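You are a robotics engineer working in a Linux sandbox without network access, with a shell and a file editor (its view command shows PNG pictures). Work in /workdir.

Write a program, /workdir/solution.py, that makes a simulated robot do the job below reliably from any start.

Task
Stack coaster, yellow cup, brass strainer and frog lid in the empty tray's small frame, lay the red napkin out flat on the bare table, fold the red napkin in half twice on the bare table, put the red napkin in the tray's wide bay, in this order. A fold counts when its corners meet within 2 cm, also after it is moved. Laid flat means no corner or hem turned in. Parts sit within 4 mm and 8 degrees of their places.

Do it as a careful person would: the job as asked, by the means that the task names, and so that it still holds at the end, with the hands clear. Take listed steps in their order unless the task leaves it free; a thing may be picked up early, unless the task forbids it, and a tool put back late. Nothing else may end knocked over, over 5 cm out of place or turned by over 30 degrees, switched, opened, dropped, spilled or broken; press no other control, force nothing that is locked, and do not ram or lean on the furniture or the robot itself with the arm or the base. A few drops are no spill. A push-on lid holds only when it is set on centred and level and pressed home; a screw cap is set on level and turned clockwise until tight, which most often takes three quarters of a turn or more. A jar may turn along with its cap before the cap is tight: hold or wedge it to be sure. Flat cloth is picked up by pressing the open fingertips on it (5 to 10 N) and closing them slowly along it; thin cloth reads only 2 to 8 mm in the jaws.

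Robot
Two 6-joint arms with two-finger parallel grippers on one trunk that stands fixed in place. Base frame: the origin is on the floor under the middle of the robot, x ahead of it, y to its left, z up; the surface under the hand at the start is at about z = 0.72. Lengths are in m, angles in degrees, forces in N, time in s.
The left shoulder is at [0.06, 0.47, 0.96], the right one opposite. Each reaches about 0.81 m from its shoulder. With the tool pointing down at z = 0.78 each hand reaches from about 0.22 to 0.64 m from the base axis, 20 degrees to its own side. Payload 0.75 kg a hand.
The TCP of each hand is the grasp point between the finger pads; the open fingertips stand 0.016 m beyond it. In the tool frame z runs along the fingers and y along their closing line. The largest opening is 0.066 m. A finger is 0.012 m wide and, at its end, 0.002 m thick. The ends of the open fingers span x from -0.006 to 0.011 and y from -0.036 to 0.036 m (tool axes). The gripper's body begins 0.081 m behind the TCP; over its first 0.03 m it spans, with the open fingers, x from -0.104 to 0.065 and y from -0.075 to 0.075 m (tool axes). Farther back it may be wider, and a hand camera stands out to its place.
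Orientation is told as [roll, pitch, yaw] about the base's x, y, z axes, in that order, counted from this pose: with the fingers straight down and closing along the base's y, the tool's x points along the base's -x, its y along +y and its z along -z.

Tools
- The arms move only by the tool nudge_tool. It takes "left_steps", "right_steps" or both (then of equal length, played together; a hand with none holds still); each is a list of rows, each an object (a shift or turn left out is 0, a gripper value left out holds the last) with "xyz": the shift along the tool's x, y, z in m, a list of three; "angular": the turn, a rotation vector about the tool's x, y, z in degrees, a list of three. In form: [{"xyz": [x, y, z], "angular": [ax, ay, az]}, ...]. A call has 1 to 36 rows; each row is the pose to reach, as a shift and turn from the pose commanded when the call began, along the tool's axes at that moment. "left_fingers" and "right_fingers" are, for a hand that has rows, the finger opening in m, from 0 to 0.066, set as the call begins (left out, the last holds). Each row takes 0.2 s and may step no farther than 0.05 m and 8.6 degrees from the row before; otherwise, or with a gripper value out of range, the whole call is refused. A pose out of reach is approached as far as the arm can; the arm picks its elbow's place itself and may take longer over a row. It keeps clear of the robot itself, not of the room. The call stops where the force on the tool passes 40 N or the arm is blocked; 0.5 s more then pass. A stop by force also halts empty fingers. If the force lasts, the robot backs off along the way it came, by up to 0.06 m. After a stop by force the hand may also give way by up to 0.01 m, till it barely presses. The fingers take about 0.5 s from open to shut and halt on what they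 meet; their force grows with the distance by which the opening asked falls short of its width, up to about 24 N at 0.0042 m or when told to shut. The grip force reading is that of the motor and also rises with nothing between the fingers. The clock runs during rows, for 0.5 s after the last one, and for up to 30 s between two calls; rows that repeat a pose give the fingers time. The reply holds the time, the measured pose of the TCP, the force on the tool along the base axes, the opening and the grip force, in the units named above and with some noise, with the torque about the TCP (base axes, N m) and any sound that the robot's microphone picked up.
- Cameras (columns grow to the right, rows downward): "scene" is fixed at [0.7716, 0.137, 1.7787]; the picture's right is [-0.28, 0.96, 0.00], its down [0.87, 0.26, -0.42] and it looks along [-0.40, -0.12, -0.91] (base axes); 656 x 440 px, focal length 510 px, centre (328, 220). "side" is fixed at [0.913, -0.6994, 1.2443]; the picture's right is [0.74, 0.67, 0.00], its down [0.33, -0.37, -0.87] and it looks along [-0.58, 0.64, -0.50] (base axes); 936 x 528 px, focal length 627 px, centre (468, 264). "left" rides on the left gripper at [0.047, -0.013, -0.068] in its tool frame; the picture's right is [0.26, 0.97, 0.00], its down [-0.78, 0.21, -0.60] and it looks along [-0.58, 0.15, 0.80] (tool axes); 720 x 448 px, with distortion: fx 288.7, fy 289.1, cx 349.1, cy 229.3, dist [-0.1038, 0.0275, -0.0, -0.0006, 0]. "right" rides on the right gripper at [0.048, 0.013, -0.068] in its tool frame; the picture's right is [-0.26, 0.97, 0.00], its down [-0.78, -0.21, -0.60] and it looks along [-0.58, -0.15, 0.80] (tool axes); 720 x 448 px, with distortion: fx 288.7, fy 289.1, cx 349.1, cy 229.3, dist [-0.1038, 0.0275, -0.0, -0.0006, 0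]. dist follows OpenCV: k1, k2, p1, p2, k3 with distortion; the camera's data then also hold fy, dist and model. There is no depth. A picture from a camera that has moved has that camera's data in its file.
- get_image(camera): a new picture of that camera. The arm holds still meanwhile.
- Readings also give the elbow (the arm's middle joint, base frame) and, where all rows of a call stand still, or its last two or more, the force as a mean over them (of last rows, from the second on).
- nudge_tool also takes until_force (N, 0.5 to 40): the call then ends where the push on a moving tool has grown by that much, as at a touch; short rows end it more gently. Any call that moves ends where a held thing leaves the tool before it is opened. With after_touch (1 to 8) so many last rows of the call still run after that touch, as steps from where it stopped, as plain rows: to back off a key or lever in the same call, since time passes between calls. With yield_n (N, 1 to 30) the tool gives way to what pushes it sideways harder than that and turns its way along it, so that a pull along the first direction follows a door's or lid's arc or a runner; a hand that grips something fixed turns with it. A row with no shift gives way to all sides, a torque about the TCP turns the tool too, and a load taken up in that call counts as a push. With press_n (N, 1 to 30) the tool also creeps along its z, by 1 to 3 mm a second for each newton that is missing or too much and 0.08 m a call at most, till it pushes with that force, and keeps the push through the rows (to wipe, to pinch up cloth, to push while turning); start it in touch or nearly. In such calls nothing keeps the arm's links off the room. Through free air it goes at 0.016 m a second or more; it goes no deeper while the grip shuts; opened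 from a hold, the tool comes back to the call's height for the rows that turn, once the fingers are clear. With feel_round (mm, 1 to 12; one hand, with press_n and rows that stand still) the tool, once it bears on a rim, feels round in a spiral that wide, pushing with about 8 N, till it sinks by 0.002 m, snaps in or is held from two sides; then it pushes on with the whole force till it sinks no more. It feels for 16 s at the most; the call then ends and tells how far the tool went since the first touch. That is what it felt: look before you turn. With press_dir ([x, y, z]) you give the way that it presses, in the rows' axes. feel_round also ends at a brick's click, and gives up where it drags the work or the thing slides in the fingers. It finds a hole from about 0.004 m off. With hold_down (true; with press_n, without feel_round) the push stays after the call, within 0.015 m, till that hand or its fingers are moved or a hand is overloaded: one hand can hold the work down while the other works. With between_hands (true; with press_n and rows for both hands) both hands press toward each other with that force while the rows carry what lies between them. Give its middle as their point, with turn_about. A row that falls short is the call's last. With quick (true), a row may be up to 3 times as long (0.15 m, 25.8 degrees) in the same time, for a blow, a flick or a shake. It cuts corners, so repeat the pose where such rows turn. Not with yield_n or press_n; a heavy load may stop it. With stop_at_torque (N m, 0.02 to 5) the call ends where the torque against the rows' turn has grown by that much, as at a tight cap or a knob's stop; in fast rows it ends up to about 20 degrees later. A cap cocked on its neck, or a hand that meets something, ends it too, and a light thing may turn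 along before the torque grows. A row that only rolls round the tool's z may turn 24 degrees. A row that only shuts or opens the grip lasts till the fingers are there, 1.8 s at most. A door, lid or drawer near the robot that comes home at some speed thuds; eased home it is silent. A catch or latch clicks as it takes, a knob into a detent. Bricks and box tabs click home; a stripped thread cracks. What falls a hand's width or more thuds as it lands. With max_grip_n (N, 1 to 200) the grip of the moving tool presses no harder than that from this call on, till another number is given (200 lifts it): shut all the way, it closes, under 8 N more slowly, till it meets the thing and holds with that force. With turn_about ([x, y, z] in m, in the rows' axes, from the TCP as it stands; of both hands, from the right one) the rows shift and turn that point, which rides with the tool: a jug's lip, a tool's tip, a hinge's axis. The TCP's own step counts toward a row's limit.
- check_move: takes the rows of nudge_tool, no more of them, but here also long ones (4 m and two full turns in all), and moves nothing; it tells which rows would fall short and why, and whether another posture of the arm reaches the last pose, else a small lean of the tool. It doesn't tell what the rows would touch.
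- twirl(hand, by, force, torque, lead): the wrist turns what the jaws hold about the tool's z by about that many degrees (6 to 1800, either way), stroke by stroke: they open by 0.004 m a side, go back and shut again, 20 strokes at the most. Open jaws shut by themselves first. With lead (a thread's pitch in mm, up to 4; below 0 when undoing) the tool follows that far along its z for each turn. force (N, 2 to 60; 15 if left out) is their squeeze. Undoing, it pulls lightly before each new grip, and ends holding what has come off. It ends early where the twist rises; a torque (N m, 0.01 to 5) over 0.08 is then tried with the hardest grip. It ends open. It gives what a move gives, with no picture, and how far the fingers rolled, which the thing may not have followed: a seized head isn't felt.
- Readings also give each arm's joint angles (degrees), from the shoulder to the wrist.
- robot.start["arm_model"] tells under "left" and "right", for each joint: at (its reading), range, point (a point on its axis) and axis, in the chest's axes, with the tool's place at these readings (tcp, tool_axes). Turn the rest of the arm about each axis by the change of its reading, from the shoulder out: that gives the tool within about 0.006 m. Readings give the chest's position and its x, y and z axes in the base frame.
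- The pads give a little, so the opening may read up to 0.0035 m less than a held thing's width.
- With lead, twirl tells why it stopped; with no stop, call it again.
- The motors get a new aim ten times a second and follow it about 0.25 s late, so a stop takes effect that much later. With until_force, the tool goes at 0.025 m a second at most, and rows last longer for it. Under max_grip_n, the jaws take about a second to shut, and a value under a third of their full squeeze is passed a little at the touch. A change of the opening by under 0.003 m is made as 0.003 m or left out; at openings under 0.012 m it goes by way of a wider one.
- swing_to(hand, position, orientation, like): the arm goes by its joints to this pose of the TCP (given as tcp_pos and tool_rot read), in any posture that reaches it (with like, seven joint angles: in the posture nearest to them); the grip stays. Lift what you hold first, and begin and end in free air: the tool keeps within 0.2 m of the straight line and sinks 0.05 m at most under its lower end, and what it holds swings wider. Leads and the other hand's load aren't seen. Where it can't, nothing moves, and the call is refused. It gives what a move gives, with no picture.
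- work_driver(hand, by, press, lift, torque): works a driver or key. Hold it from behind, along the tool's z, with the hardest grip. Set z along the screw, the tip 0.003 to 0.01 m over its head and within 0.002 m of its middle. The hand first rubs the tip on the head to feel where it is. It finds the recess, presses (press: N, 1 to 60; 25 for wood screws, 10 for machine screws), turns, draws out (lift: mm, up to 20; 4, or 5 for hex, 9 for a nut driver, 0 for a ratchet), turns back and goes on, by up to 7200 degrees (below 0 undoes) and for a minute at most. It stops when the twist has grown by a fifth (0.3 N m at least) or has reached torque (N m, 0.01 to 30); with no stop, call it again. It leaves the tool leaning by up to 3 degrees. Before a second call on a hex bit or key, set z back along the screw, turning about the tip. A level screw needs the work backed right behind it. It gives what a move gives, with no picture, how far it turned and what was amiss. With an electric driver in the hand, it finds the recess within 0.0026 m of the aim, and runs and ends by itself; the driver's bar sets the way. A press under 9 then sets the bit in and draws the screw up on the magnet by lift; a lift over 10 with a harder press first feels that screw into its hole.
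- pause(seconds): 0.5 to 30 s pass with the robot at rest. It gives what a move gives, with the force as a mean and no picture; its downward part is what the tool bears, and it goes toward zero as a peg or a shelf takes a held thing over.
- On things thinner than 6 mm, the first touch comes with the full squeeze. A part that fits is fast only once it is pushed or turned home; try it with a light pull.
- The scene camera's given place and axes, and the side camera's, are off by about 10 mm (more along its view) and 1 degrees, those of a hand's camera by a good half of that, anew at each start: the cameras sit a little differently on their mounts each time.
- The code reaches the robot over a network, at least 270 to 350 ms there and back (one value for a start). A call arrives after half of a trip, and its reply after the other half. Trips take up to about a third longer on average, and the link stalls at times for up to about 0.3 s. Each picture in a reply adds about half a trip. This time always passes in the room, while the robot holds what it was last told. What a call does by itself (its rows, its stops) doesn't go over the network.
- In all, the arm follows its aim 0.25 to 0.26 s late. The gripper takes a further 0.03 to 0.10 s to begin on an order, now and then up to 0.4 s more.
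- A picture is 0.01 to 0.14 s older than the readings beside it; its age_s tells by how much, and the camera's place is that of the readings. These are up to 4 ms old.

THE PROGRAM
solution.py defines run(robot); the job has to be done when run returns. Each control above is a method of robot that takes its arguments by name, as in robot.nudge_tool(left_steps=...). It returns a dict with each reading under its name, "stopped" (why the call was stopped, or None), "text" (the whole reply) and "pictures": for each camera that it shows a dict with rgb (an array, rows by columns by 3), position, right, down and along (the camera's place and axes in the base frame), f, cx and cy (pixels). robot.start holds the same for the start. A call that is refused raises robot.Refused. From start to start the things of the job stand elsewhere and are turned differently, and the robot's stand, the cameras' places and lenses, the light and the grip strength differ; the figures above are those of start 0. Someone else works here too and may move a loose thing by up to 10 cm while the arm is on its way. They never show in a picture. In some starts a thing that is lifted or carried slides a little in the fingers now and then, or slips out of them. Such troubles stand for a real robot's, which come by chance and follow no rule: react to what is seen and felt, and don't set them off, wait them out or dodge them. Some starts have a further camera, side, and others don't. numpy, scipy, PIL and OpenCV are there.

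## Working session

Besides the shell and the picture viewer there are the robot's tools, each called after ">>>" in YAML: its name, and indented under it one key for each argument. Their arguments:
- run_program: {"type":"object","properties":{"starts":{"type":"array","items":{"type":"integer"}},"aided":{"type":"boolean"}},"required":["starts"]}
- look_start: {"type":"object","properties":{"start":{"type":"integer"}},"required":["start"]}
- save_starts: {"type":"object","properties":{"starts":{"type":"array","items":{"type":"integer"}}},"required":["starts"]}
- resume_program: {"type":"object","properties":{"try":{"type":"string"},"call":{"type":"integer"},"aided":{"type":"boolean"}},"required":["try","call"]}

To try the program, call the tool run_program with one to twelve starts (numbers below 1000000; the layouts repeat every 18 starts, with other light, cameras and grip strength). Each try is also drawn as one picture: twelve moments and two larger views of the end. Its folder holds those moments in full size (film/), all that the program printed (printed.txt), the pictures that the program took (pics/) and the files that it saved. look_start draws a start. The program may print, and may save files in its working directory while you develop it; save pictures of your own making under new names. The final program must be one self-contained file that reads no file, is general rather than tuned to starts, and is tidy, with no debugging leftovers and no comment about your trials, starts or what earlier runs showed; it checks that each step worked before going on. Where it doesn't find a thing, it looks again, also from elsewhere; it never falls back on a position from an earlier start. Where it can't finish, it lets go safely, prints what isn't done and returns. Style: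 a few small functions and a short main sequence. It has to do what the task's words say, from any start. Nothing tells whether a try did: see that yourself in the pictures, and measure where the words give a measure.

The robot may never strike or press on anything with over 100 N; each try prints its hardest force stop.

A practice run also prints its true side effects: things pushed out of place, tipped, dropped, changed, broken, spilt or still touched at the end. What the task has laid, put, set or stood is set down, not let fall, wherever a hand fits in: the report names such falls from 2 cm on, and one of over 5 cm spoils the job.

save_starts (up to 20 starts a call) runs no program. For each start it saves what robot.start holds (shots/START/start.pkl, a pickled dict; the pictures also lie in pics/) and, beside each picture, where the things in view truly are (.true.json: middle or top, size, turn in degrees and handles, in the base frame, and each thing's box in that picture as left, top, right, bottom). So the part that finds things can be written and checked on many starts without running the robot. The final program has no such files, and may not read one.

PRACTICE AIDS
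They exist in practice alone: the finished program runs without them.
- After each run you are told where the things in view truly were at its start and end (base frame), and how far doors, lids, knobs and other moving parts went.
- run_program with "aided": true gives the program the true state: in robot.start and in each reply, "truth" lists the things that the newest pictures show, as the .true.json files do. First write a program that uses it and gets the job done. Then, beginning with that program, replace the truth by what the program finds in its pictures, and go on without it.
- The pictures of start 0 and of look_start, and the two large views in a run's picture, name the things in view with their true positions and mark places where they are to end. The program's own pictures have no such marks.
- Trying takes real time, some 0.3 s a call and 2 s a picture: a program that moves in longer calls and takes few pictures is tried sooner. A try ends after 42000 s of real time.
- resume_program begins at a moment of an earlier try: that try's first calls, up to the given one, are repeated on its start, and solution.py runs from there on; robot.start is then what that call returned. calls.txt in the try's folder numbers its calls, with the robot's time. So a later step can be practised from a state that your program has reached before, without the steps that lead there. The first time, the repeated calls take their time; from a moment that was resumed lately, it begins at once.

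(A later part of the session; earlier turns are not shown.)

```bash
cd /workdir && wc -l src/*.py && cat build.sh && cat src/a_base.py src/b1_room.py
```

```text
  100 src/a_base.py
   89 src/b1_room.py
  253 src/b2_robot.py
  269 src/c_vision.py
  137 src/d_survey.py
  213 src/e_stack.py
  113 src/f_cloth.py
   78 src/g_lay.py
  248 src/h_fold.py
 1500 total
#!/bin/sh
# usage: build.sh [dev main]; without argument: the final program
cd /workdir
if [ -n "$1" ]; then cat src/*.py dev/hooks.py "$@" > solution.py; else cat src/*.py > solution.py; fi
python3 -m py_compile solution.py && wc -l solution.py
"""Stacks a guest tea set in its tray, then lays out, folds and stows the napkin.

The scene camera finds things and checks each step; the hand cameras calibrate the arms
and measure close up. A hand's pose is that of the point between its fingertips.
Lengths are in metres and angles in degrees unless a comment says otherwise.
"""
import copy

import cv2
import numpy as np
from scipy import ndimage
from scipy.optimize import least_squares
from scipy.spatial.transform import Rotation

TABLE = 0.72                 # height of the table top
TIP = 0.016                  # fingertips beyond the TCP
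OPEN = 0.066                 # largest finger opening
UP = np.array([0.0, 0.0, 1.0])


class Trouble(Exception):
    """A step that could not be done."""


# ---------------------------------------------------------------- geometry

def turn(vector):
    """Rotation matrix of a rotation vector in radians."""
    return cv2.Rodrigues(np.asarray(vector, float))[0]


def frame(rotation=np.eye(3), position=(0, 0, 0)):
    pose = np.eye(4)
    pose[:3, :3], pose[:3, 3] = rotation, position
    return pose


def level(position, yaw=0.0):
    return frame(turn(UP * np.radians(yaw)), position)


def hand_pose(tip, yaw=0.0, lean=0.0):
    """Fingers down, closing across the heading yaw and leaning toward it."""
    return level(tip, yaw) @ frame(turn([0, -np.radians(lean), 0]) @ np.diag([-1.0, 1, -1]))


def aimed(target, yaw, lean, away):
    """A hand pose at a distance from the target, which then shows clear of the fingers in its camera."""
    return hand_pose(target, yaw, lean) @ frame(position=[0.3 * away - 0.014, 0, -away])


def shifted(pose, by):
    return frame(position=by) @ pose


def nudged(pose, change):
    """The pose after a shift and a turn (radians) about its own origin."""
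    return frame(turn(change[3:]) @ pose[:3, :3], pose[:3, 3] + change[:3])


def apply(pose, points):
    return np.asarray(points) @ pose[:3, :3].T + pose[:3, 3]


def gap(a, b):
    """Shift and rotation vector (radians) from pose a to pose b, in base axes."""
    return b[:3, 3] - a[:3, 3], Rotation.from_matrix(b[:3, :3] @ a[:3, :3].T).as_rotvec()


def between(a, b, share):
    shift, spin = gap(a, b)
    return frame(turn(spin * share) @ a[:3, :3], a[:3, 3] + shift * share)


def norm(v):
    return np.linalg.norm(v, axis=-1)


def dot(a, b):
    return np.sum(a * b, axis=-1)


def unit(v):
    return v / (norm(v)[..., None] + 1e-12)


def heading(v):
    return np.degrees(np.arctan2(v[1], v[0]))


def toward(yaw):
    return np.array([np.cos(np.radians(yaw)), np.sin(np.radians(yaw)), 0.0])


def wrap(angle, period=360):
    return (angle + period / 2) % period - period / 2


def at_height(point, height):
    return np.array([point[0], point[1], TABLE + height])


# ---------------------------------------------------------------- keeping clear

def hand_balls():
    """Balls that enclose a hand, fingers first: x, y, z and radius in its frame, and the side it opens to."""
    fingers = [(0, side * r / 2, -back, r, side) for back, r in ((.03, .009), (.055, .015), (.08, .021))
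               for side in (-1, 1)]
    rail = [(x, y, -.11, .017, 0) for x in (-.015, .015) for y in (-.06, -.03, 0, .03, .06)]
    camera = [(x, y, -.093, .016, 0) for x in (.04, .053) for y in (-.012, .012)]
    rest = [(-.05, 0, -.125, .025, 0), (-.085, 0, -.125, .028, 0), (-.085, 0, -.15, .025, 0),
            (0, 0, -.15, .04, 0), (0, 0, -.19, .04, 0)]
    return np.array(fingers + rail + camera + rest)


class Room:
    """What the arms must keep clear of, and how far poses fail to."""

    BALLS = hand_balls()
    RADII = np.r_[BALLS[:, 3], [.04] * 5]
    MARGIN = 0.007

    def __init__(self):
        self.boxes, self.edge = {}, None
        self.put("platform", [-.04, 0, .81], [.218, .62, .05])

    def put(self, name, middle, half, yaw=0.0):
        self.boxes[name] = (level(middle, yaw), np.array(half))

    def top_near(self, point, radius):
        """The height of the tallest thing on the table within a radius of a point."""
        return max([TABLE] + [pose[2, 3] + half[2] for pose, half in self.boxes.values() if norm(
            np.maximum(np.abs((point - pose[:3, 3]) @ pose[:3, :2]) - half[:2], 0)) <= radius])

    def bare(self, points, margin):
        """Whether all points lie on the bare table, with a margin to its edge and to the things on it."""
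        return all(point[0] > self.edge + margin and self.top_near(point, margin) == TABLE for point in points)

    def arm_strain(self, arm, poses, width):
        """For a stack of poses: the centres of the arm's balls, and by how much each limit is passed."""
        elbow, wrist, angles = arm.posture(poses)
        local = self.BALLS[:, :3] + np.outer(self.BALLS[:, 4], [0, width / 2, 0])
        hand = np.einsum("nij,kj->nki", poses[:, :3, :3], local) + poses[:, None, :3, 3]
        balls = np.hstack([hand, wrist[:, None] + (elbow - wrist)[:, None] * np.linspace(0, 1, 5)[:, None]])
        span = norm(wrist - arm.shoulder)[:, None]
        over = [span - 0.57, 0.2 - span, (np.abs(angles) - [150, 118, 165]) / 500, (18 - angles[:, 1:2]) / 500,
                (TABLE + self.MARGIN + self.RADII - balls[..., 2])[:, 6:]]
        for pose, half in self.boxes.values():
            beyond = np.abs((balls - pose[:3, 3]) @ pose[:3, :3]) - half
            over.append(self.RADII + self.MARGIN - norm(np.maximum(beyond, 0)) - np.minimum(beyond.max(-1), 0))
        return balls, np.hstack(over)

    def strain(self, poses, widths):
        """By how much each limit is passed, for stacks of poses of one or both arms."""
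        parts = [self.arm_strain(arm, poses[arm], widths[arm]) for arm in poses]
        over = [part[1] for part in parts]
        if len(parts) == 2:
            apart = norm(parts[0][0][:, :, None] - parts[1][0][:, None]) - self.RADII - self.RADII[:, None]
            over.append(1.5 * self.MARGIN - apart.min(-1))
        return np.maximum(np.hstack(over), 0)

    def ease(self, goals, widths, give, change=None):
        """Poses near the goals that pass no limit, the change that leads to them and the strain left.

        give tells, for each arm that may yield, how readily it does: the shift, then the turns
        about its heading, its closing line and the vertical.
        """
        scale = np.concatenate([np.r_[[g[0]] * 3, np.radians(g[1:])] for g in give.values()])
        last = np.zeros(len(scale)) if change is None else change
        change, probes = last, np.vstack([np.zeros(len(scale)), np.eye(len(scale)) * 0.01])

        def varied(changes):
            poses = {arm: np.repeat(goal[None], len(changes), 0) for arm, goal in goals.items()}
            for arm, part in zip(give, np.split(changes * scale, len(give), 1)):
                axes = level([0, 0, 0], heading(goals[arm][:3, 1]) - 90)[:3, :3]
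                tilt, spin = (Rotation.from_rotvec(part[:, 3:] * share @ axes.T) for share in ([1, 1, 0], [0, 0, 1]))
                poses[arm][:, :3, :3] = (spin * tilt).as_matrix() @ goals[arm][:3, :3]
                poses[arm][:, :3, 3] += part[:, :3]
            return poses

        for count in range(30):
            over = self.strain(varied(change + probes), widths) / 0.001
            slope = (over[1:] - over[0]) / 0.01
            step = np.linalg.solve(slope @ slope.T + np.eye(len(scale)), -slope @ over[0] - change + 0.5 * last)
            if norm(step) < 0.01:
                break
            change = change + step / max(1, norm(step) / (0.5 * 0.85 ** count))
        poses = varied(change[None])
        return {arm: poses[arm][0] for arm in give}, change, self.strain(poses, widths).max()
```

```bash
cd /workdir && cat src/b2_robot.py src/c_vision.py
```

```text
# ---------------------------------------------------------------- the robot

# How readily a hand yields, as Room.ease takes it.
FREE = (0.01, 15, 15, 15)    # empty, in the air
HELD = (0, 15, 20, 15)       # with cloth in its fingers
LEVEL = (0, 0, 15, 4)        # both fingertips at one height


class Arm:
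    """Kinematics of one arm, with its lag and the errors that its readings do not show."""

    JOINTS = [0, 1, 3, 4, 5, 6]
    # Spread of the errors: joint zeros (radians), base shift, camera shift and turn.
    SPREAD = np.array([.012, .008, .008, .04, .04, .05] + [.006] * 3 + [.004] * 3 + [.008] * 3)
    # How far friction lets each joint trail its command.
    PLAY = np.radians([.15, .65, .42, .1, .12, .1])

    def __init__(self, side, start):
        model, chest = start["arm_model"][side], np.array(start["chest position"])
        self.side = side
        self.zero = np.radians(model["at"])[self.JOINTS]
        self.limits = np.radians(model["range"])[self.JOINTS]
        self.points = np.array(model["point"])[self.JOINTS] + chest
        self.axes = unit(np.array(model["axis"])[self.JOINTS])
        tool = Rotation.from_matrix(np.array(model["tool_axes"]).T).as_matrix()
        self.tool = frame(tool, model["tcp"] + chest) @ frame(position=UP * TIP)
        self.shoulder = self.points[1]
        self.error, self.wood = np.zeros(len(self.SPREAD)), None
        self.floor = 0.0             # how high the fingertips seem to be when they touch the table
        self.note(start)
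        self.play = np.zeros(6)
        self.take_stock()

    def note(self, reply):
        angles = Rotation.from_euler("xyz", reply[self.side + "_tool_rot"], degrees=True)
        tcp = frame(angles.as_matrix() @ np.diag([-1.0, 1, -1]), reply[self.side + "_tcp_pos"])
        self.read = tcp @ frame(position=UP * TIP)
        self.joints = self.solve(self.read, np.radians(reply[self.side + "_joint angles"])[self.JOINTS])[0]
        self.width = reply[self.side + "_grip_width"]

    def take_stock(self):
        """Counts what the hand has missed so far as done, so that the next move makes up for it."""
        self.sent = self.chain(self.joints + self.play)[0]

    def chain(self, joints):
        """The hand's pose, and a point and the axis of each joint."""
        pose, points, axes = np.eye(4), [], []
        for point, axis, angle in zip(self.points, self.axes, joints - self.zero):
            points.append(apply(pose, point))
            axes.append(pose[:3, :3] @ axis)
            spin = turn(axis * angle)
            pose = pose @ frame(spin, point - spin @ point)
        return pose @ self.tool, np.array(points), np.array(axes)

    def solve(self, pose, joints):
        """Joint angles near the given ones for a pose, and how far they miss it."""
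        for _ in range(25):
            now, points, axes = self.chain(joints)
            miss = np.concatenate(gap(now, pose))
            if norm(miss) < 2e-5:
                break
            slope = np.hstack([np.cross(axes, now[:3, 3] - points), axes]).T
            step = slope.T @ np.linalg.solve(slope @ slope.T + 1e-4 * np.eye(6), miss)
            joints = np.clip(joints + step / max(1, 2 * norm(step)), *self.limits.T)
        return joints, norm(miss)

    def posture(self, poses):
        """For a stack of hand poses: elbows, wrists, and the wrist's swing, bend and roll in degrees."""
        fingers = poses[:, :3, 2]
        wrist = poses[:, :3, 3] - 0.216 * fingers
        span = norm(wrist - self.shoulder)[:, None]
        out = (wrist - self.shoulder) / span
        hinge = unit(np.cross(UP, out))
        along = (span ** 2 + 0.306 ** 2 - 0.3 ** 2) / (2 * span)
        elbow = self.shoulder + out * along + np.cross(out, hinge) * np.sqrt(np.maximum(0.306 ** 2 - along ** 2, 0))
        fore = unit(wrist - elbow)
        axis = unit(np.cross(fore, fingers))
        swing = np.arctan2(dot(np.cross(hinge, axis), fore), dot(hinge, axis))
        roll = np.arctan2(dot(np.cross(axis, poses[:, :3, 1]), fingers), dot(axis, poses[:, :3, 1]))
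        return elbow, wrist, np.degrees([swing, np.arccos(np.clip(dot(fore, fingers), -1, 1)), roll]).T

    def halfway(self, a, b):
        """A pose between two, on the way round that the wrist can roll."""
        middle = between(a, b, 0.5)
        rolls = self.posture(np.array([a, middle, b]))[2][:, 2]
        return nudged(middle, np.r_[0, 0, 0, middle[:3, 2] * np.pi * (abs(rolls[1] - rolls[::2].mean()) > 90)])

    def true_pose(self, joints, error):
        return shifted(self.chain(joints + error[:6])[0], error[6:9])

    @property
    def pose(self):
        return self.true_pose(self.joints, self.error)

    @property
    def tip(self):
        return self.pose[:3, 3]

    def pressing(self, force):
        """The options that make a call press straight down."""
        return {"press_n": force, "press_dir": (-self.pose[2, :3]).tolist()}

    def outline(self):
        """Centres and radii of balls that cover the whole arm."""
        elbow, wrist, _ = self.posture(self.pose[None])
        links = np.vstack([np.linspace(wrist[0], elbow[0], 12), np.linspace(elbow[0], self.shoulder, 10)])
        hand = Room.BALLS[:, :3] + np.outer(Room.BALLS[:, 4], [0, self.width / 2, 0])
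        tips = [(0, side * self.width / 2, -back) for side in (-1, 1) for back in (.005, .017, .042)]
        return (np.vstack([apply(self.pose, np.vstack([hand, tips])), links]),
                np.r_[Room.BALLS[:, 3], [.005, .007, .012] * 2, [.03] * 12, [.045] * 10])

    def lead(self, poses):
        """Commands that take the hand truly through the poses, each with the joints' share of play."""
        joints, anchor, play, last, out = self.joints, self.joints, self.play, self.sent, []
        for pose in poses:
            joints = self.solve(shifted(pose, -self.error[6:9]), joints + self.error[:6])[0] - self.error[:6]
            moved = np.abs(joints - anchor) > 0.001
            play = np.where(moved, self.PLAY * np.sign(joints - anchor), play)
            anchor = np.where(moved, joints, anchor)
            command = self.chain(anchor + play)[0]
            shift, spin = gap(last, command)
            last = between(last, command, 1 / max(1, norm(shift) / 0.046, norm(spin) / 0.11))
            out.append((last, play))
        return out

    def row(self, command):
        """The step from the last command to this one, as nudge_tool takes it."""
        step = frame(position=UP * TIP) @ np.linalg.inv(self.sent) @ command @ frame(position=-UP * TIP)
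        return {"xyz": step[:3, 3].tolist(),
                "angular": Rotation.from_matrix(step[:3, :3]).as_rotvec(degrees=True).tolist()}


class Rig:
    """Both arms and the cameras."""

    def __init__(self, robot):
        self.robot = robot
        self.left, self.right = Arm("left", robot.start), Arm("right", robot.start)
        self.arms = (self.left, self.right)
        self.room, self.stand = Room(), Stand()

    def look(self, arm=None):
        """A new picture from a hand's camera, or else from the scene camera."""
        mount = arm or self.stand
        picture = self.robot.get_image(camera=mount.side)["pictures"][mount.side]
        return View(picture, mount, [other for other in self.arms if other is not arm])

    def ease(self, stations, give, grip=None, alone=False):
        """The stations, changed so as to keep clear and in reach, and the worst strain that is left."""
        eased, change, worst = [], None, 0.0
        widths = {arm: arm.width if grip is None or arm not in stations[0] else grip for arm in self.arms}
        for goals in stations:
            others = {} if alone else now(self.arms)
            poses, change, strain = self.room.ease({**others, **goals}, widths, {arm: give for arm in goals}, change)
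            eased.append(poses)
            worst = max(worst, strain)
        return eased, worst

    def steer(self, *stations, give=HELD, **options):
        """A move on which the hands turn aside as far as they must, and pass by a station that stops them."""
        way = fill([now(stations[0]), *stations], 0.04, 12)
        way, strain = self.ease(way, give, options.get("grip"))
        if strain > Room.MARGIN:
            raise Trouble("no clear way for the arms")
        for attempt in range(3):
            if self.move(*way, **options):
                return True
            reached = np.argmin([sum(norm(arm.tip - goal[:3, 3]) for arm, goal in goals.items()) for goals in way])
            way = way[reached + 2:] or way[-1:]
        return False

    def travel(self, goals, over=0.13, give=FREE, speed=0.17, **options):
        """Takes the hands up to a height over the table, across and down to their goals."""
        def raised(pose):
            return shifted(pose, UP * max(0, TABLE + over - pose[2, 3]))

        first, last = ({arm: raised(poses[arm]) for arm in goals} for poses in (now(goals), goals))
        halfway = {arm: arm.halfway(first[arm], last[arm]) for arm in goals}
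        return self.steer(first, halfway, last, goals, give=give, speed=speed, **options)

    def move(self, *stations, speed=0.14, grip=None, free=True, **options):
        """Takes the hands through stations, each a pose for every moving arm. True unless stopped.

        What a free move misses, the next one makes up for; not so where a touch may hold it back.
        """
        arms = list(stations[0])
        dense = fill([now(arms), *stations], 0.2 * speed, 5.0)
        plans = {arm: arm.lead([station[arm] for station in dense]) for arm in arms}
        for first in range(0, len(dense), 27):
            part = {arm: plan[first:first + 27] for arm, plan in plans.items()}
            if not self.send({arm: [arm.row(pose) for pose, _ in plan] for arm, plan in part.items()}, grip, options):
                return False
            for arm, plan in part.items():
                arm.sent, arm.play = plan[-1]
        for arm in arms:
            if free:
                arm.take_stock()
        return True

    def send(self, rows, grip, options):
        call = dict(options)
        for arm in rows:
            call[arm.side + "_steps"] = rows[arm]
            if grip is not None:
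                call[arm.side + "_fingers"] = float(grip)
        try:
            reply = self.robot.nudge_tool(**call)
        except self.robot.Refused as refusal:
            raise Trouble(f"a move was refused ({refusal})")
        short = bool(reply["stopped"]) or "out of reach" in reply["text"]
        for arm in self.arms:
            arm.note(reply)
            if arm in rows and (short or "press_n" in options):
                arm.take_stock()
        return not short

    def lower(self, goals, hover=0.005, within=0.0012, point=(0, 0, 0)):
        """Stops over the goals to correct what a point of the hand misses, then goes down. False if held up."""
        def off(arm):
            return norm(apply(arm.pose - goals[arm], point)[:2]) > within

        if not self.move(lifted(goals, hover), speed=0.045):
            return False
        for _ in range(4):
            if arms := list(filter(off, goals)):
                self.move({arm: shifted(goals[arm], UP * (arm.tip[2] - goals[arm][2, 3] - .0005)) for arm in arms})
        return self.move(goals, speed=0.02, free=False) and all(arm.tip[2] < goals[arm][2, 3] + .004 for arm in goals)

    def stay(self, arms, rows=1, grip=None, **options):
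        self.send({arm: [{"xyz": [0, 0, 0]}] * rows for arm in arms}, grip, options)

    def press(self, arm, force, rows, grip=None, **options):
        self.stay([arm], rows, grip, **arm.pressing(force), **options)


def now(arms):
    return {arm: arm.pose for arm in arms}


def lifted(poses, height):
    return {arm: shifted(pose, UP * height) for arm, pose in poses.items()}


def fill(stations, shift, spin):
    """The stations after the first, with more between them so that no step exceeds shift or spin."""
    dense = []
    for last, goals in zip(stations, stations[1:]):
        gaps = [gap(last[arm], goals[arm]) for arm in goals]
        count = max(1, int(np.ceil(max(max(norm(s) / shift, np.degrees(norm(r)) / spin) for s, r in gaps))))
        dense += [{arm: between(last[arm], goals[arm], (k + 1) / count) for arm in goals} for k in range(count)]
    return dense


# ---------------------------------------------------------------- pictures

class Stand:
    """The scene camera's mount: its shift and turn from the given place."""

    SPREAD = np.array([.015] * 3 + [.025] * 3)
    side = "scene"

    def __init__(self):
        self.error, self.wood = np.zeros(6), None


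class View:
    """One picture, and the way between its pixels and the base frame."""

    def __init__(self, picture, mount, others=()):
        self.rgb, self.mount = np.asarray(picture["rgb"]), mount
        axes = np.array([picture["right"], picture["down"], picture["along"]]).T
        self.given = frame(Rotation.from_matrix(axes).as_matrix(), picture["position"])
        self.lens = np.array([[picture["f"], 0, picture["cx"]],
                              [0, picture.get("fy", picture["f"]), picture["cy"]], [0, 0, 1.0]])
        self.warp = np.array(picture.get("dist", np.zeros(5)), float)
        self.clear = np.ones(self.rgb.shape[:2], np.float32)
        if isinstance(mount, Arm):
            self.joints, self.width = mount.joints, mount.width
            self.given = np.linalg.inv(mount.read) @ self.given
        self.known = None
        self.mask_arms(others)
        soft = cv2.GaussianBlur(self.rgb.astype(np.float32), (0, 0), 0.7)
        logs = np.log(soft + 8)
        self.warmth = (soft[..., 0] - soft[..., 2]) / (soft.sum(2) + 10)
        self.tints = np.dstack([logs[..., 0] - logs[..., 1], logs[..., 1] - logs[..., 2], np.log(soft.mean(2) + 8)])
        if mount.wood is None:
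            tints, seen = self.from_above(grid([.36, -.4], [.7, .3], .005), wood=0)
            bright = tints[seen][tints[seen][:, 2] > np.percentile(tints[seen][:, 2], 40)]
            mount.wood = np.median(bright, 0)

    def poses(self):
        """The poses of the hand, if any, and of the camera, with the mount's errors as now known."""
        error = self.mount.error
        if self.known is None or (self.known[0] != error).any():
            hand = self.mount.true_pose(self.joints, error) if isinstance(self.mount, Arm) else np.eye(4)
            self.known = error.copy(), hand, hand @ nudged(self.given, error[-6:])
        return self.known[1:]

    hand = property(lambda self: self.poses()[0])
    pose = property(lambda self: self.poses()[1])

    def shows(self, point, within=9.0):
        """Whether a point falls on the picture; for a hand's camera, also whether it is this near."""
        near = norm(point - self.pose[:3, 3]) < within or isinstance(self.mount, Stand)
        return near and bool(np.all(np.abs(self.project(point) / self.clear.shape[::-1] - 0.5) < 0.55))

    def mask_arms(self, others):
        """Marks the pixels that the camera's own fingers or the other arms may cover."""
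        eye = self.pose[:3, 3]
        if isinstance(self.mount, Arm):
            for side in (-1, 1):
                outline = [(x, side * (self.width / 2 + y), -back) for back, x0, x1, y1 in FINGER
                           for x in (x0, x1) for y in (-.002, y1)]
                pixels = self.project(apply(self.hand, outline)).astype(np.int32)
                cv2.fillConvexPoly(self.clear, cv2.convexHull(pixels), 0)
        for arm in others:
            for ball, radius in zip(*arm.outline()):
                if (ball - eye) @ self.pose[:3, 2] > 0.5 * norm(ball - eye):
                    size = self.lens[0, 0] * (radius + 0.003) / ((ball - eye) @ self.pose[:3, 2])
                    cv2.circle(self.clear, self.project(ball).astype(int).tolist(), int(size), 0, -1)

    def without(self, *things):
        """The same picture with these things masked."""
        view = copy.copy(self)
        view.clear = self.clear.copy()
        for thing in things:
            pixels = self.project(apply(thing.pose, thing.hull * [1.1, 1.1, 1])).astype(np.int32)
            cv2.fillConvexPoly(view.clear, cv2.convexHull(pixels), 0)
        return view

    def project(self, points):
        """Pixels of points; those far outside the field of view stay far outside."""
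        seen = (np.asarray(points) - self.pose[:3, 3]) @ self.pose[:3, :3]
        depth = np.maximum(seen[..., 2], 1e-3)
        x, y = seen[..., 0] / depth, seen[..., 1] / depth
        k1, k2, p1, p2, k3 = self.warp
        r = np.minimum(x * x + y * y, 4)
        gain = 1 + r * (k1 + r * (k2 + r * k3))
        u = x * gain + 2 * p1 * x * y + p2 * (r + 2 * x * x)
        v = y * gain + 2 * p2 * x * y + p1 * (r + 2 * y * y)
        return np.stack([u, v], -1) * self.lens[[0, 1], [0, 1]] + self.lens[:2, 2]

    def rays(self, pixels):
        pixels = np.asarray(pixels, float).reshape(-1, 1, 2)
        flat = cv2.undistortPointsIter(pixels, self.lens, self.warp, None, None, (3, 30, 1e-9))[:, 0]
        return unit(np.c_[flat, np.ones(len(flat))] @ self.pose[:3, :3].T)

    def ground(self, pixels, height=0.0):
        """Where the pixels' rays meet a level plane this high over the table."""
        rays, eye = self.rays(pixels), self.pose[:3, 3]
        return eye + rays * ((TABLE + height - eye[2]) / np.minimum(rays[:, 2], -1e-3))[:, None]

    def from_above(self, points, wood=None):
        """The tints at a grid of points, less those of the table's wood, and which points are in sight.

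        Tints are the logs of red over green, of green over blue and of the brightness.
        """
        pixels = self.project(points)
        return sample(self.tints, pixels) - (self.mount.wood if wood is None else wood), sample(self.clear, pixels) > .99


# A finger's outline: distance from its tip, extent along the tool's x, thickness.
FINGER = ((-.002, -.008, .008, .004), (.02, -.011, .013, .014), (.045, -.018, .018, .03), (.07, -.024, .021, .035))


def sample(image, pixels):
    pixels = np.clip(pixels, -9, 9999).astype(np.float32)
    return cv2.remap(image, pixels[..., 0], pixels[..., 1], cv2.INTER_LINEAR)


def grid(low, high, cell, height=0.0):
    x, y = np.meshgrid(np.arange(low[0], high[0], cell), np.arange(low[1], high[1], cell), indexing="ij")
    return np.dstack([x, y, np.full(x.shape, TABLE + height)])


def adjust(terms, unknowns, scale, rounds=3):
    """Robust least squares on the errors of the unknowns. A term is a function and what it depends on."""
    slots = [(holder, k) for holder in unknowns for k in np.flatnonzero(holder.SPREAD)]
    spread = np.array([holder.SPREAD[k] for holder, k in slots])
    for _ in range(rounds):
        normal, slope = np.eye(len(slots)), np.array([holder.error[k] for holder, k in slots]) / spread
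        for misses, *holders in terms:
            base, columns = misses(), []
            used = [i for i, (holder, _) in enumerate(slots) if holder in holders]
            for i in used:
                holder, k = slots[i]
                holder.error[k] += 1e-3 * spread[i]
                columns.append((misses() - base) / 1e-3)
                holder.error[k] -= 1e-3 * spread[i]
            weighted = np.reshape(columns, (len(used), len(base))) / (scale ** 2 + base ** 2) / 4
            normal[np.ix_(used, used)] += weighted @ np.reshape(columns, weighted.shape).T
            slope[used] += weighted @ base
        for (holder, k), step in zip(slots, np.linalg.solve(normal, slope) * spread):
            holder.error[k] -= step


# ---------------------------------------------------------------- things of known shape

class Thing:
    """A thing of the job: its outline, its colour and where it is thought to be."""

    # How freely a fit may shift and turn it.
    LYING = np.array([.03, .03, 0, 0, 0, .2])
    LOOSE = np.array([.004, .004, .004, .06, .06, .03])

    def __init__(self, name, rings, colour, height, contrast=lambda warmth, *tints: warmth):
        """rings: half length, half width, corner radius and height of its sections, in mm.

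        colour tells how like it the tints are at that height; contrast falls across its outline.
        """
        self.name, self.colour, self.height, self.contrast = name, colour, height, contrast
        self.half = np.max(rings, 0)[:2] / 1000
        self.corner = max(rings)[2] / 1000
        self.round = self.corner >= self.half.max()
        angles = np.radians(np.concatenate([np.linspace(0, 90, 9) + 90 * k for k in range(4)]))
        signs = np.repeat([[1, 1], [-1, 1], [-1, -1], [1, -1]], 9, 0)
        self.hull = np.vstack([np.c_[signs * [a - r, b - r] + r * np.c_[np.cos(angles), np.sin(angles)], [z] * 36]
                               for a, b, r, z in rings]) / 1000
        self.put(np.eye(4))

    def put(self, pose, spread=LYING):
        self.seat, self.error = pose, np.zeros(6)
        self.SPREAD = spread * [1, 1, 1, 1, 1, not self.round]

    @property
    def pose(self):
        return nudged(self.seat, self.error)

    @property
    def place(self):
        return self.pose[:3, 3]

    @property
    def yaw(self):
        return heading(self.pose[:3, 0])

    def spot(self, view, low, high, cell=0.003, yaw=None):
        """The best match of its colour and outline in an area: the pose and a score up to 1."""
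        rim = self.half.max() * 1.5
        points = grid(np.array(low[:2]) - rim, np.array(high[:2]) + rim, cell, self.height)
        tints, seen = view.from_above(points)
        likeness = np.clip(self.colour(*np.moveaxis(tints, -1, 0)), 0, 1).astype(np.float32) * seen
        reach = np.arange(-int(rim / cell), int(rim / cell) + 1) * cell
        offsets, edge = np.dstack(np.meshgrid(reach, reach, indexing="ij")), len(reach) // 2
        best = (None, -1)
        turns = np.arange(-45, 45 if self.half[0] == self.half[1] else 135, 6) if yaw is None else [yaw - 5, yaw, yaw + 5]
        for yaw in [0] if self.round else turns:
            beyond = np.abs(offsets @ level([0, 0, 0], yaw)[:2, :2]) - self.half + self.corner
            out = norm(np.maximum(beyond, 0)) - self.corner
            inner, outer = (out <= 0).astype(np.float32), ((out > .004) & (out < .013)).astype(np.float32)
            inside, around, shown = (cv2.filter2D(image, -1, part / part.sum())[edge:-edge, edge:-edge] for image, part
                                     in ((likeness, inner), (likeness, outer), (seen.astype(np.float32), outer)))
            score = inside - around - (1 - shown) / 2
            at = np.unravel_index(score.argmax(), score.shape)
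            if score[at] > best[1]:
                best = level(at_height(points[edge:, edge:][at], 0), yaw), score[at]
        return best

    def edges(self, view, reach):
        """A term that tells how far its outline lies from the edges seen within reach pixels, and their share."""
        away = apply(self.pose, self.hull) - view.pose[:3, 3]
        corners = self.hull[cv2.convexHull((away[:, :2] / -away[:, 2:] * 1000).astype(np.float32), returnPoints=False)[:, 0]]
        sides = np.roll(corners, -1, 0) - corners
        run = np.r_[0, np.cumsum(norm(sides))]
        marks = np.linspace(0, run[-1], 48 if self.half.max() < .05 else 120, endpoint=False)
        index = np.searchsorted(run, marks, "right") - 1
        points = corners[index] + unit(sides[index]) * (marks - run[index])[:, None]
        pixels = view.project(apply(self.pose, points))
        outward = unit(view.project(apply(self.pose, points + unit(sides[index]) * 1e-4)) - pixels) @ [[0, 1], [-1, 0]]
        steps = np.arange(-reach, reach + 0.1, 0.5)
        lines = pixels[:, None] + outward[:, None] * steps[:, None]
        image = self.contrast(sample(view.warmth, lines), *np.moveaxis(sample(view.tints, lines) - view.mount.wood, -1, 0))
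        fall = -ndimage.gaussian_filter1d(image, 2, order=1) * (sample(view.clear, lines) > .99)
        peak = np.argmax(fall * np.exp(-0.5 * (steps / reach) ** 2), 1).clip(1, len(steps) - 2)
        before, top, after = (fall[np.arange(len(peak)), peak + k] for k in (-1, 0, 1))
        offset = steps[peak] + 0.25 * np.clip((before - after) / np.minimum(before - 2 * top + after, -1e-9), -1, 1)
        shown = sample(view.clear, lines[:, ::max(1, len(steps) // 2)]).min(1) > .99
        good = shown & (top > 0.004)
        points, outward, found = points[good], outward[good], (pixels + outward * offset[:, None])[good]
        share = np.sum(good & (np.abs(offset) < 1.5)) / max(shown.sum(), 0.4 * len(good))
        return (lambda: dot(view.project(apply(self.pose, points)) - found, outward), view.mount, self), share

    def fit(self, views, reaches=(16, 10, 6, 4, 3)):
        """Moves it onto its edges in the pictures. Tells the share of its visible outline that matches."""
        for reach in reaches:
            adjust([self.edges(view, reach)[0] for view in views], [self], max(reach / 5, 0.6), rounds=2)
        return np.mean([self.edges(view, 4)[1] for view in views])


def turned(*profile):
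    """The sections of a round thing from its radii and heights."""
    return [(radius, radius, radius, height) for radius, height in profile]


def band(value, low, high, soft):
    return np.minimum(value - low, high - value) / soft + 0.5


def near_frog(red, yellow):
    return ndimage.maximum_filter(ndimage.uniform_filter(1.0 * ((red < -.17) & (yellow > .3)), 3), 13)


TRAY = Thing("tray", [(95, 140, 8.5, 5), (95, 140, 8.5, 14), (92.6, 137.6, 8.5, 0)],
             lambda red, yellow, light: np.minimum(band(red, .09, .45, .08), band(yellow, .08, .6, .08)), .012)
DISH = Thing("dish", [(86, 86, 21, 19), (75, 75, 21, 0)],
             lambda red, yellow, light: np.maximum(red / .5, band(yellow, .12, .6, .1)), .02)
COASTER = Thing("coaster", [(40 - inset, 27 - inset, 2.6 - inset, z) for inset, z in
                            ((2.5, 0), (.7, .7), (0, 2.5), (0, 11.5), (.7, 13.3), (2.5, 14))] + turned((24, 17)),
                lambda red, yellow, light: np.minimum(-light / .5, band(red - yellow, .06, .35, .08)), .01,
                lambda warmth, red, yellow, light: (red - yellow) / 2 - light / 40)
CUP = Thing("cup", turned((26.2, 50), (27.6, 48), (27.3, 20), (25.5, 14), (20, 4)),
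            lambda red, yellow, light: np.minimum((yellow - .4) / .3, 1 - near_frog(red, yellow)), .035)
STRAINER = Thing("strainer", turned((26.2, 31.5), (26.2, 24), (19, 0)),
                 lambda red, yellow, light: np.min([(yellow + light.clip(0)) / .25, (.75 - yellow) / .15,
                                                    1 - near_frog(red, yellow)], 0), .025,
                 lambda warmth, red, yellow, light: warmth + .3 * light.clip(0))
LID = Thing("lid", turned((26.4, 9.6), (26.4, 6)),
            lambda red, yellow, light: np.minimum(yellow / .4, near_frog(red, yellow)), .01)
PARTS = (COASTER, CUP, STRAINER, LID)
THINGS = (TRAY, DISH, *PARTS)
```

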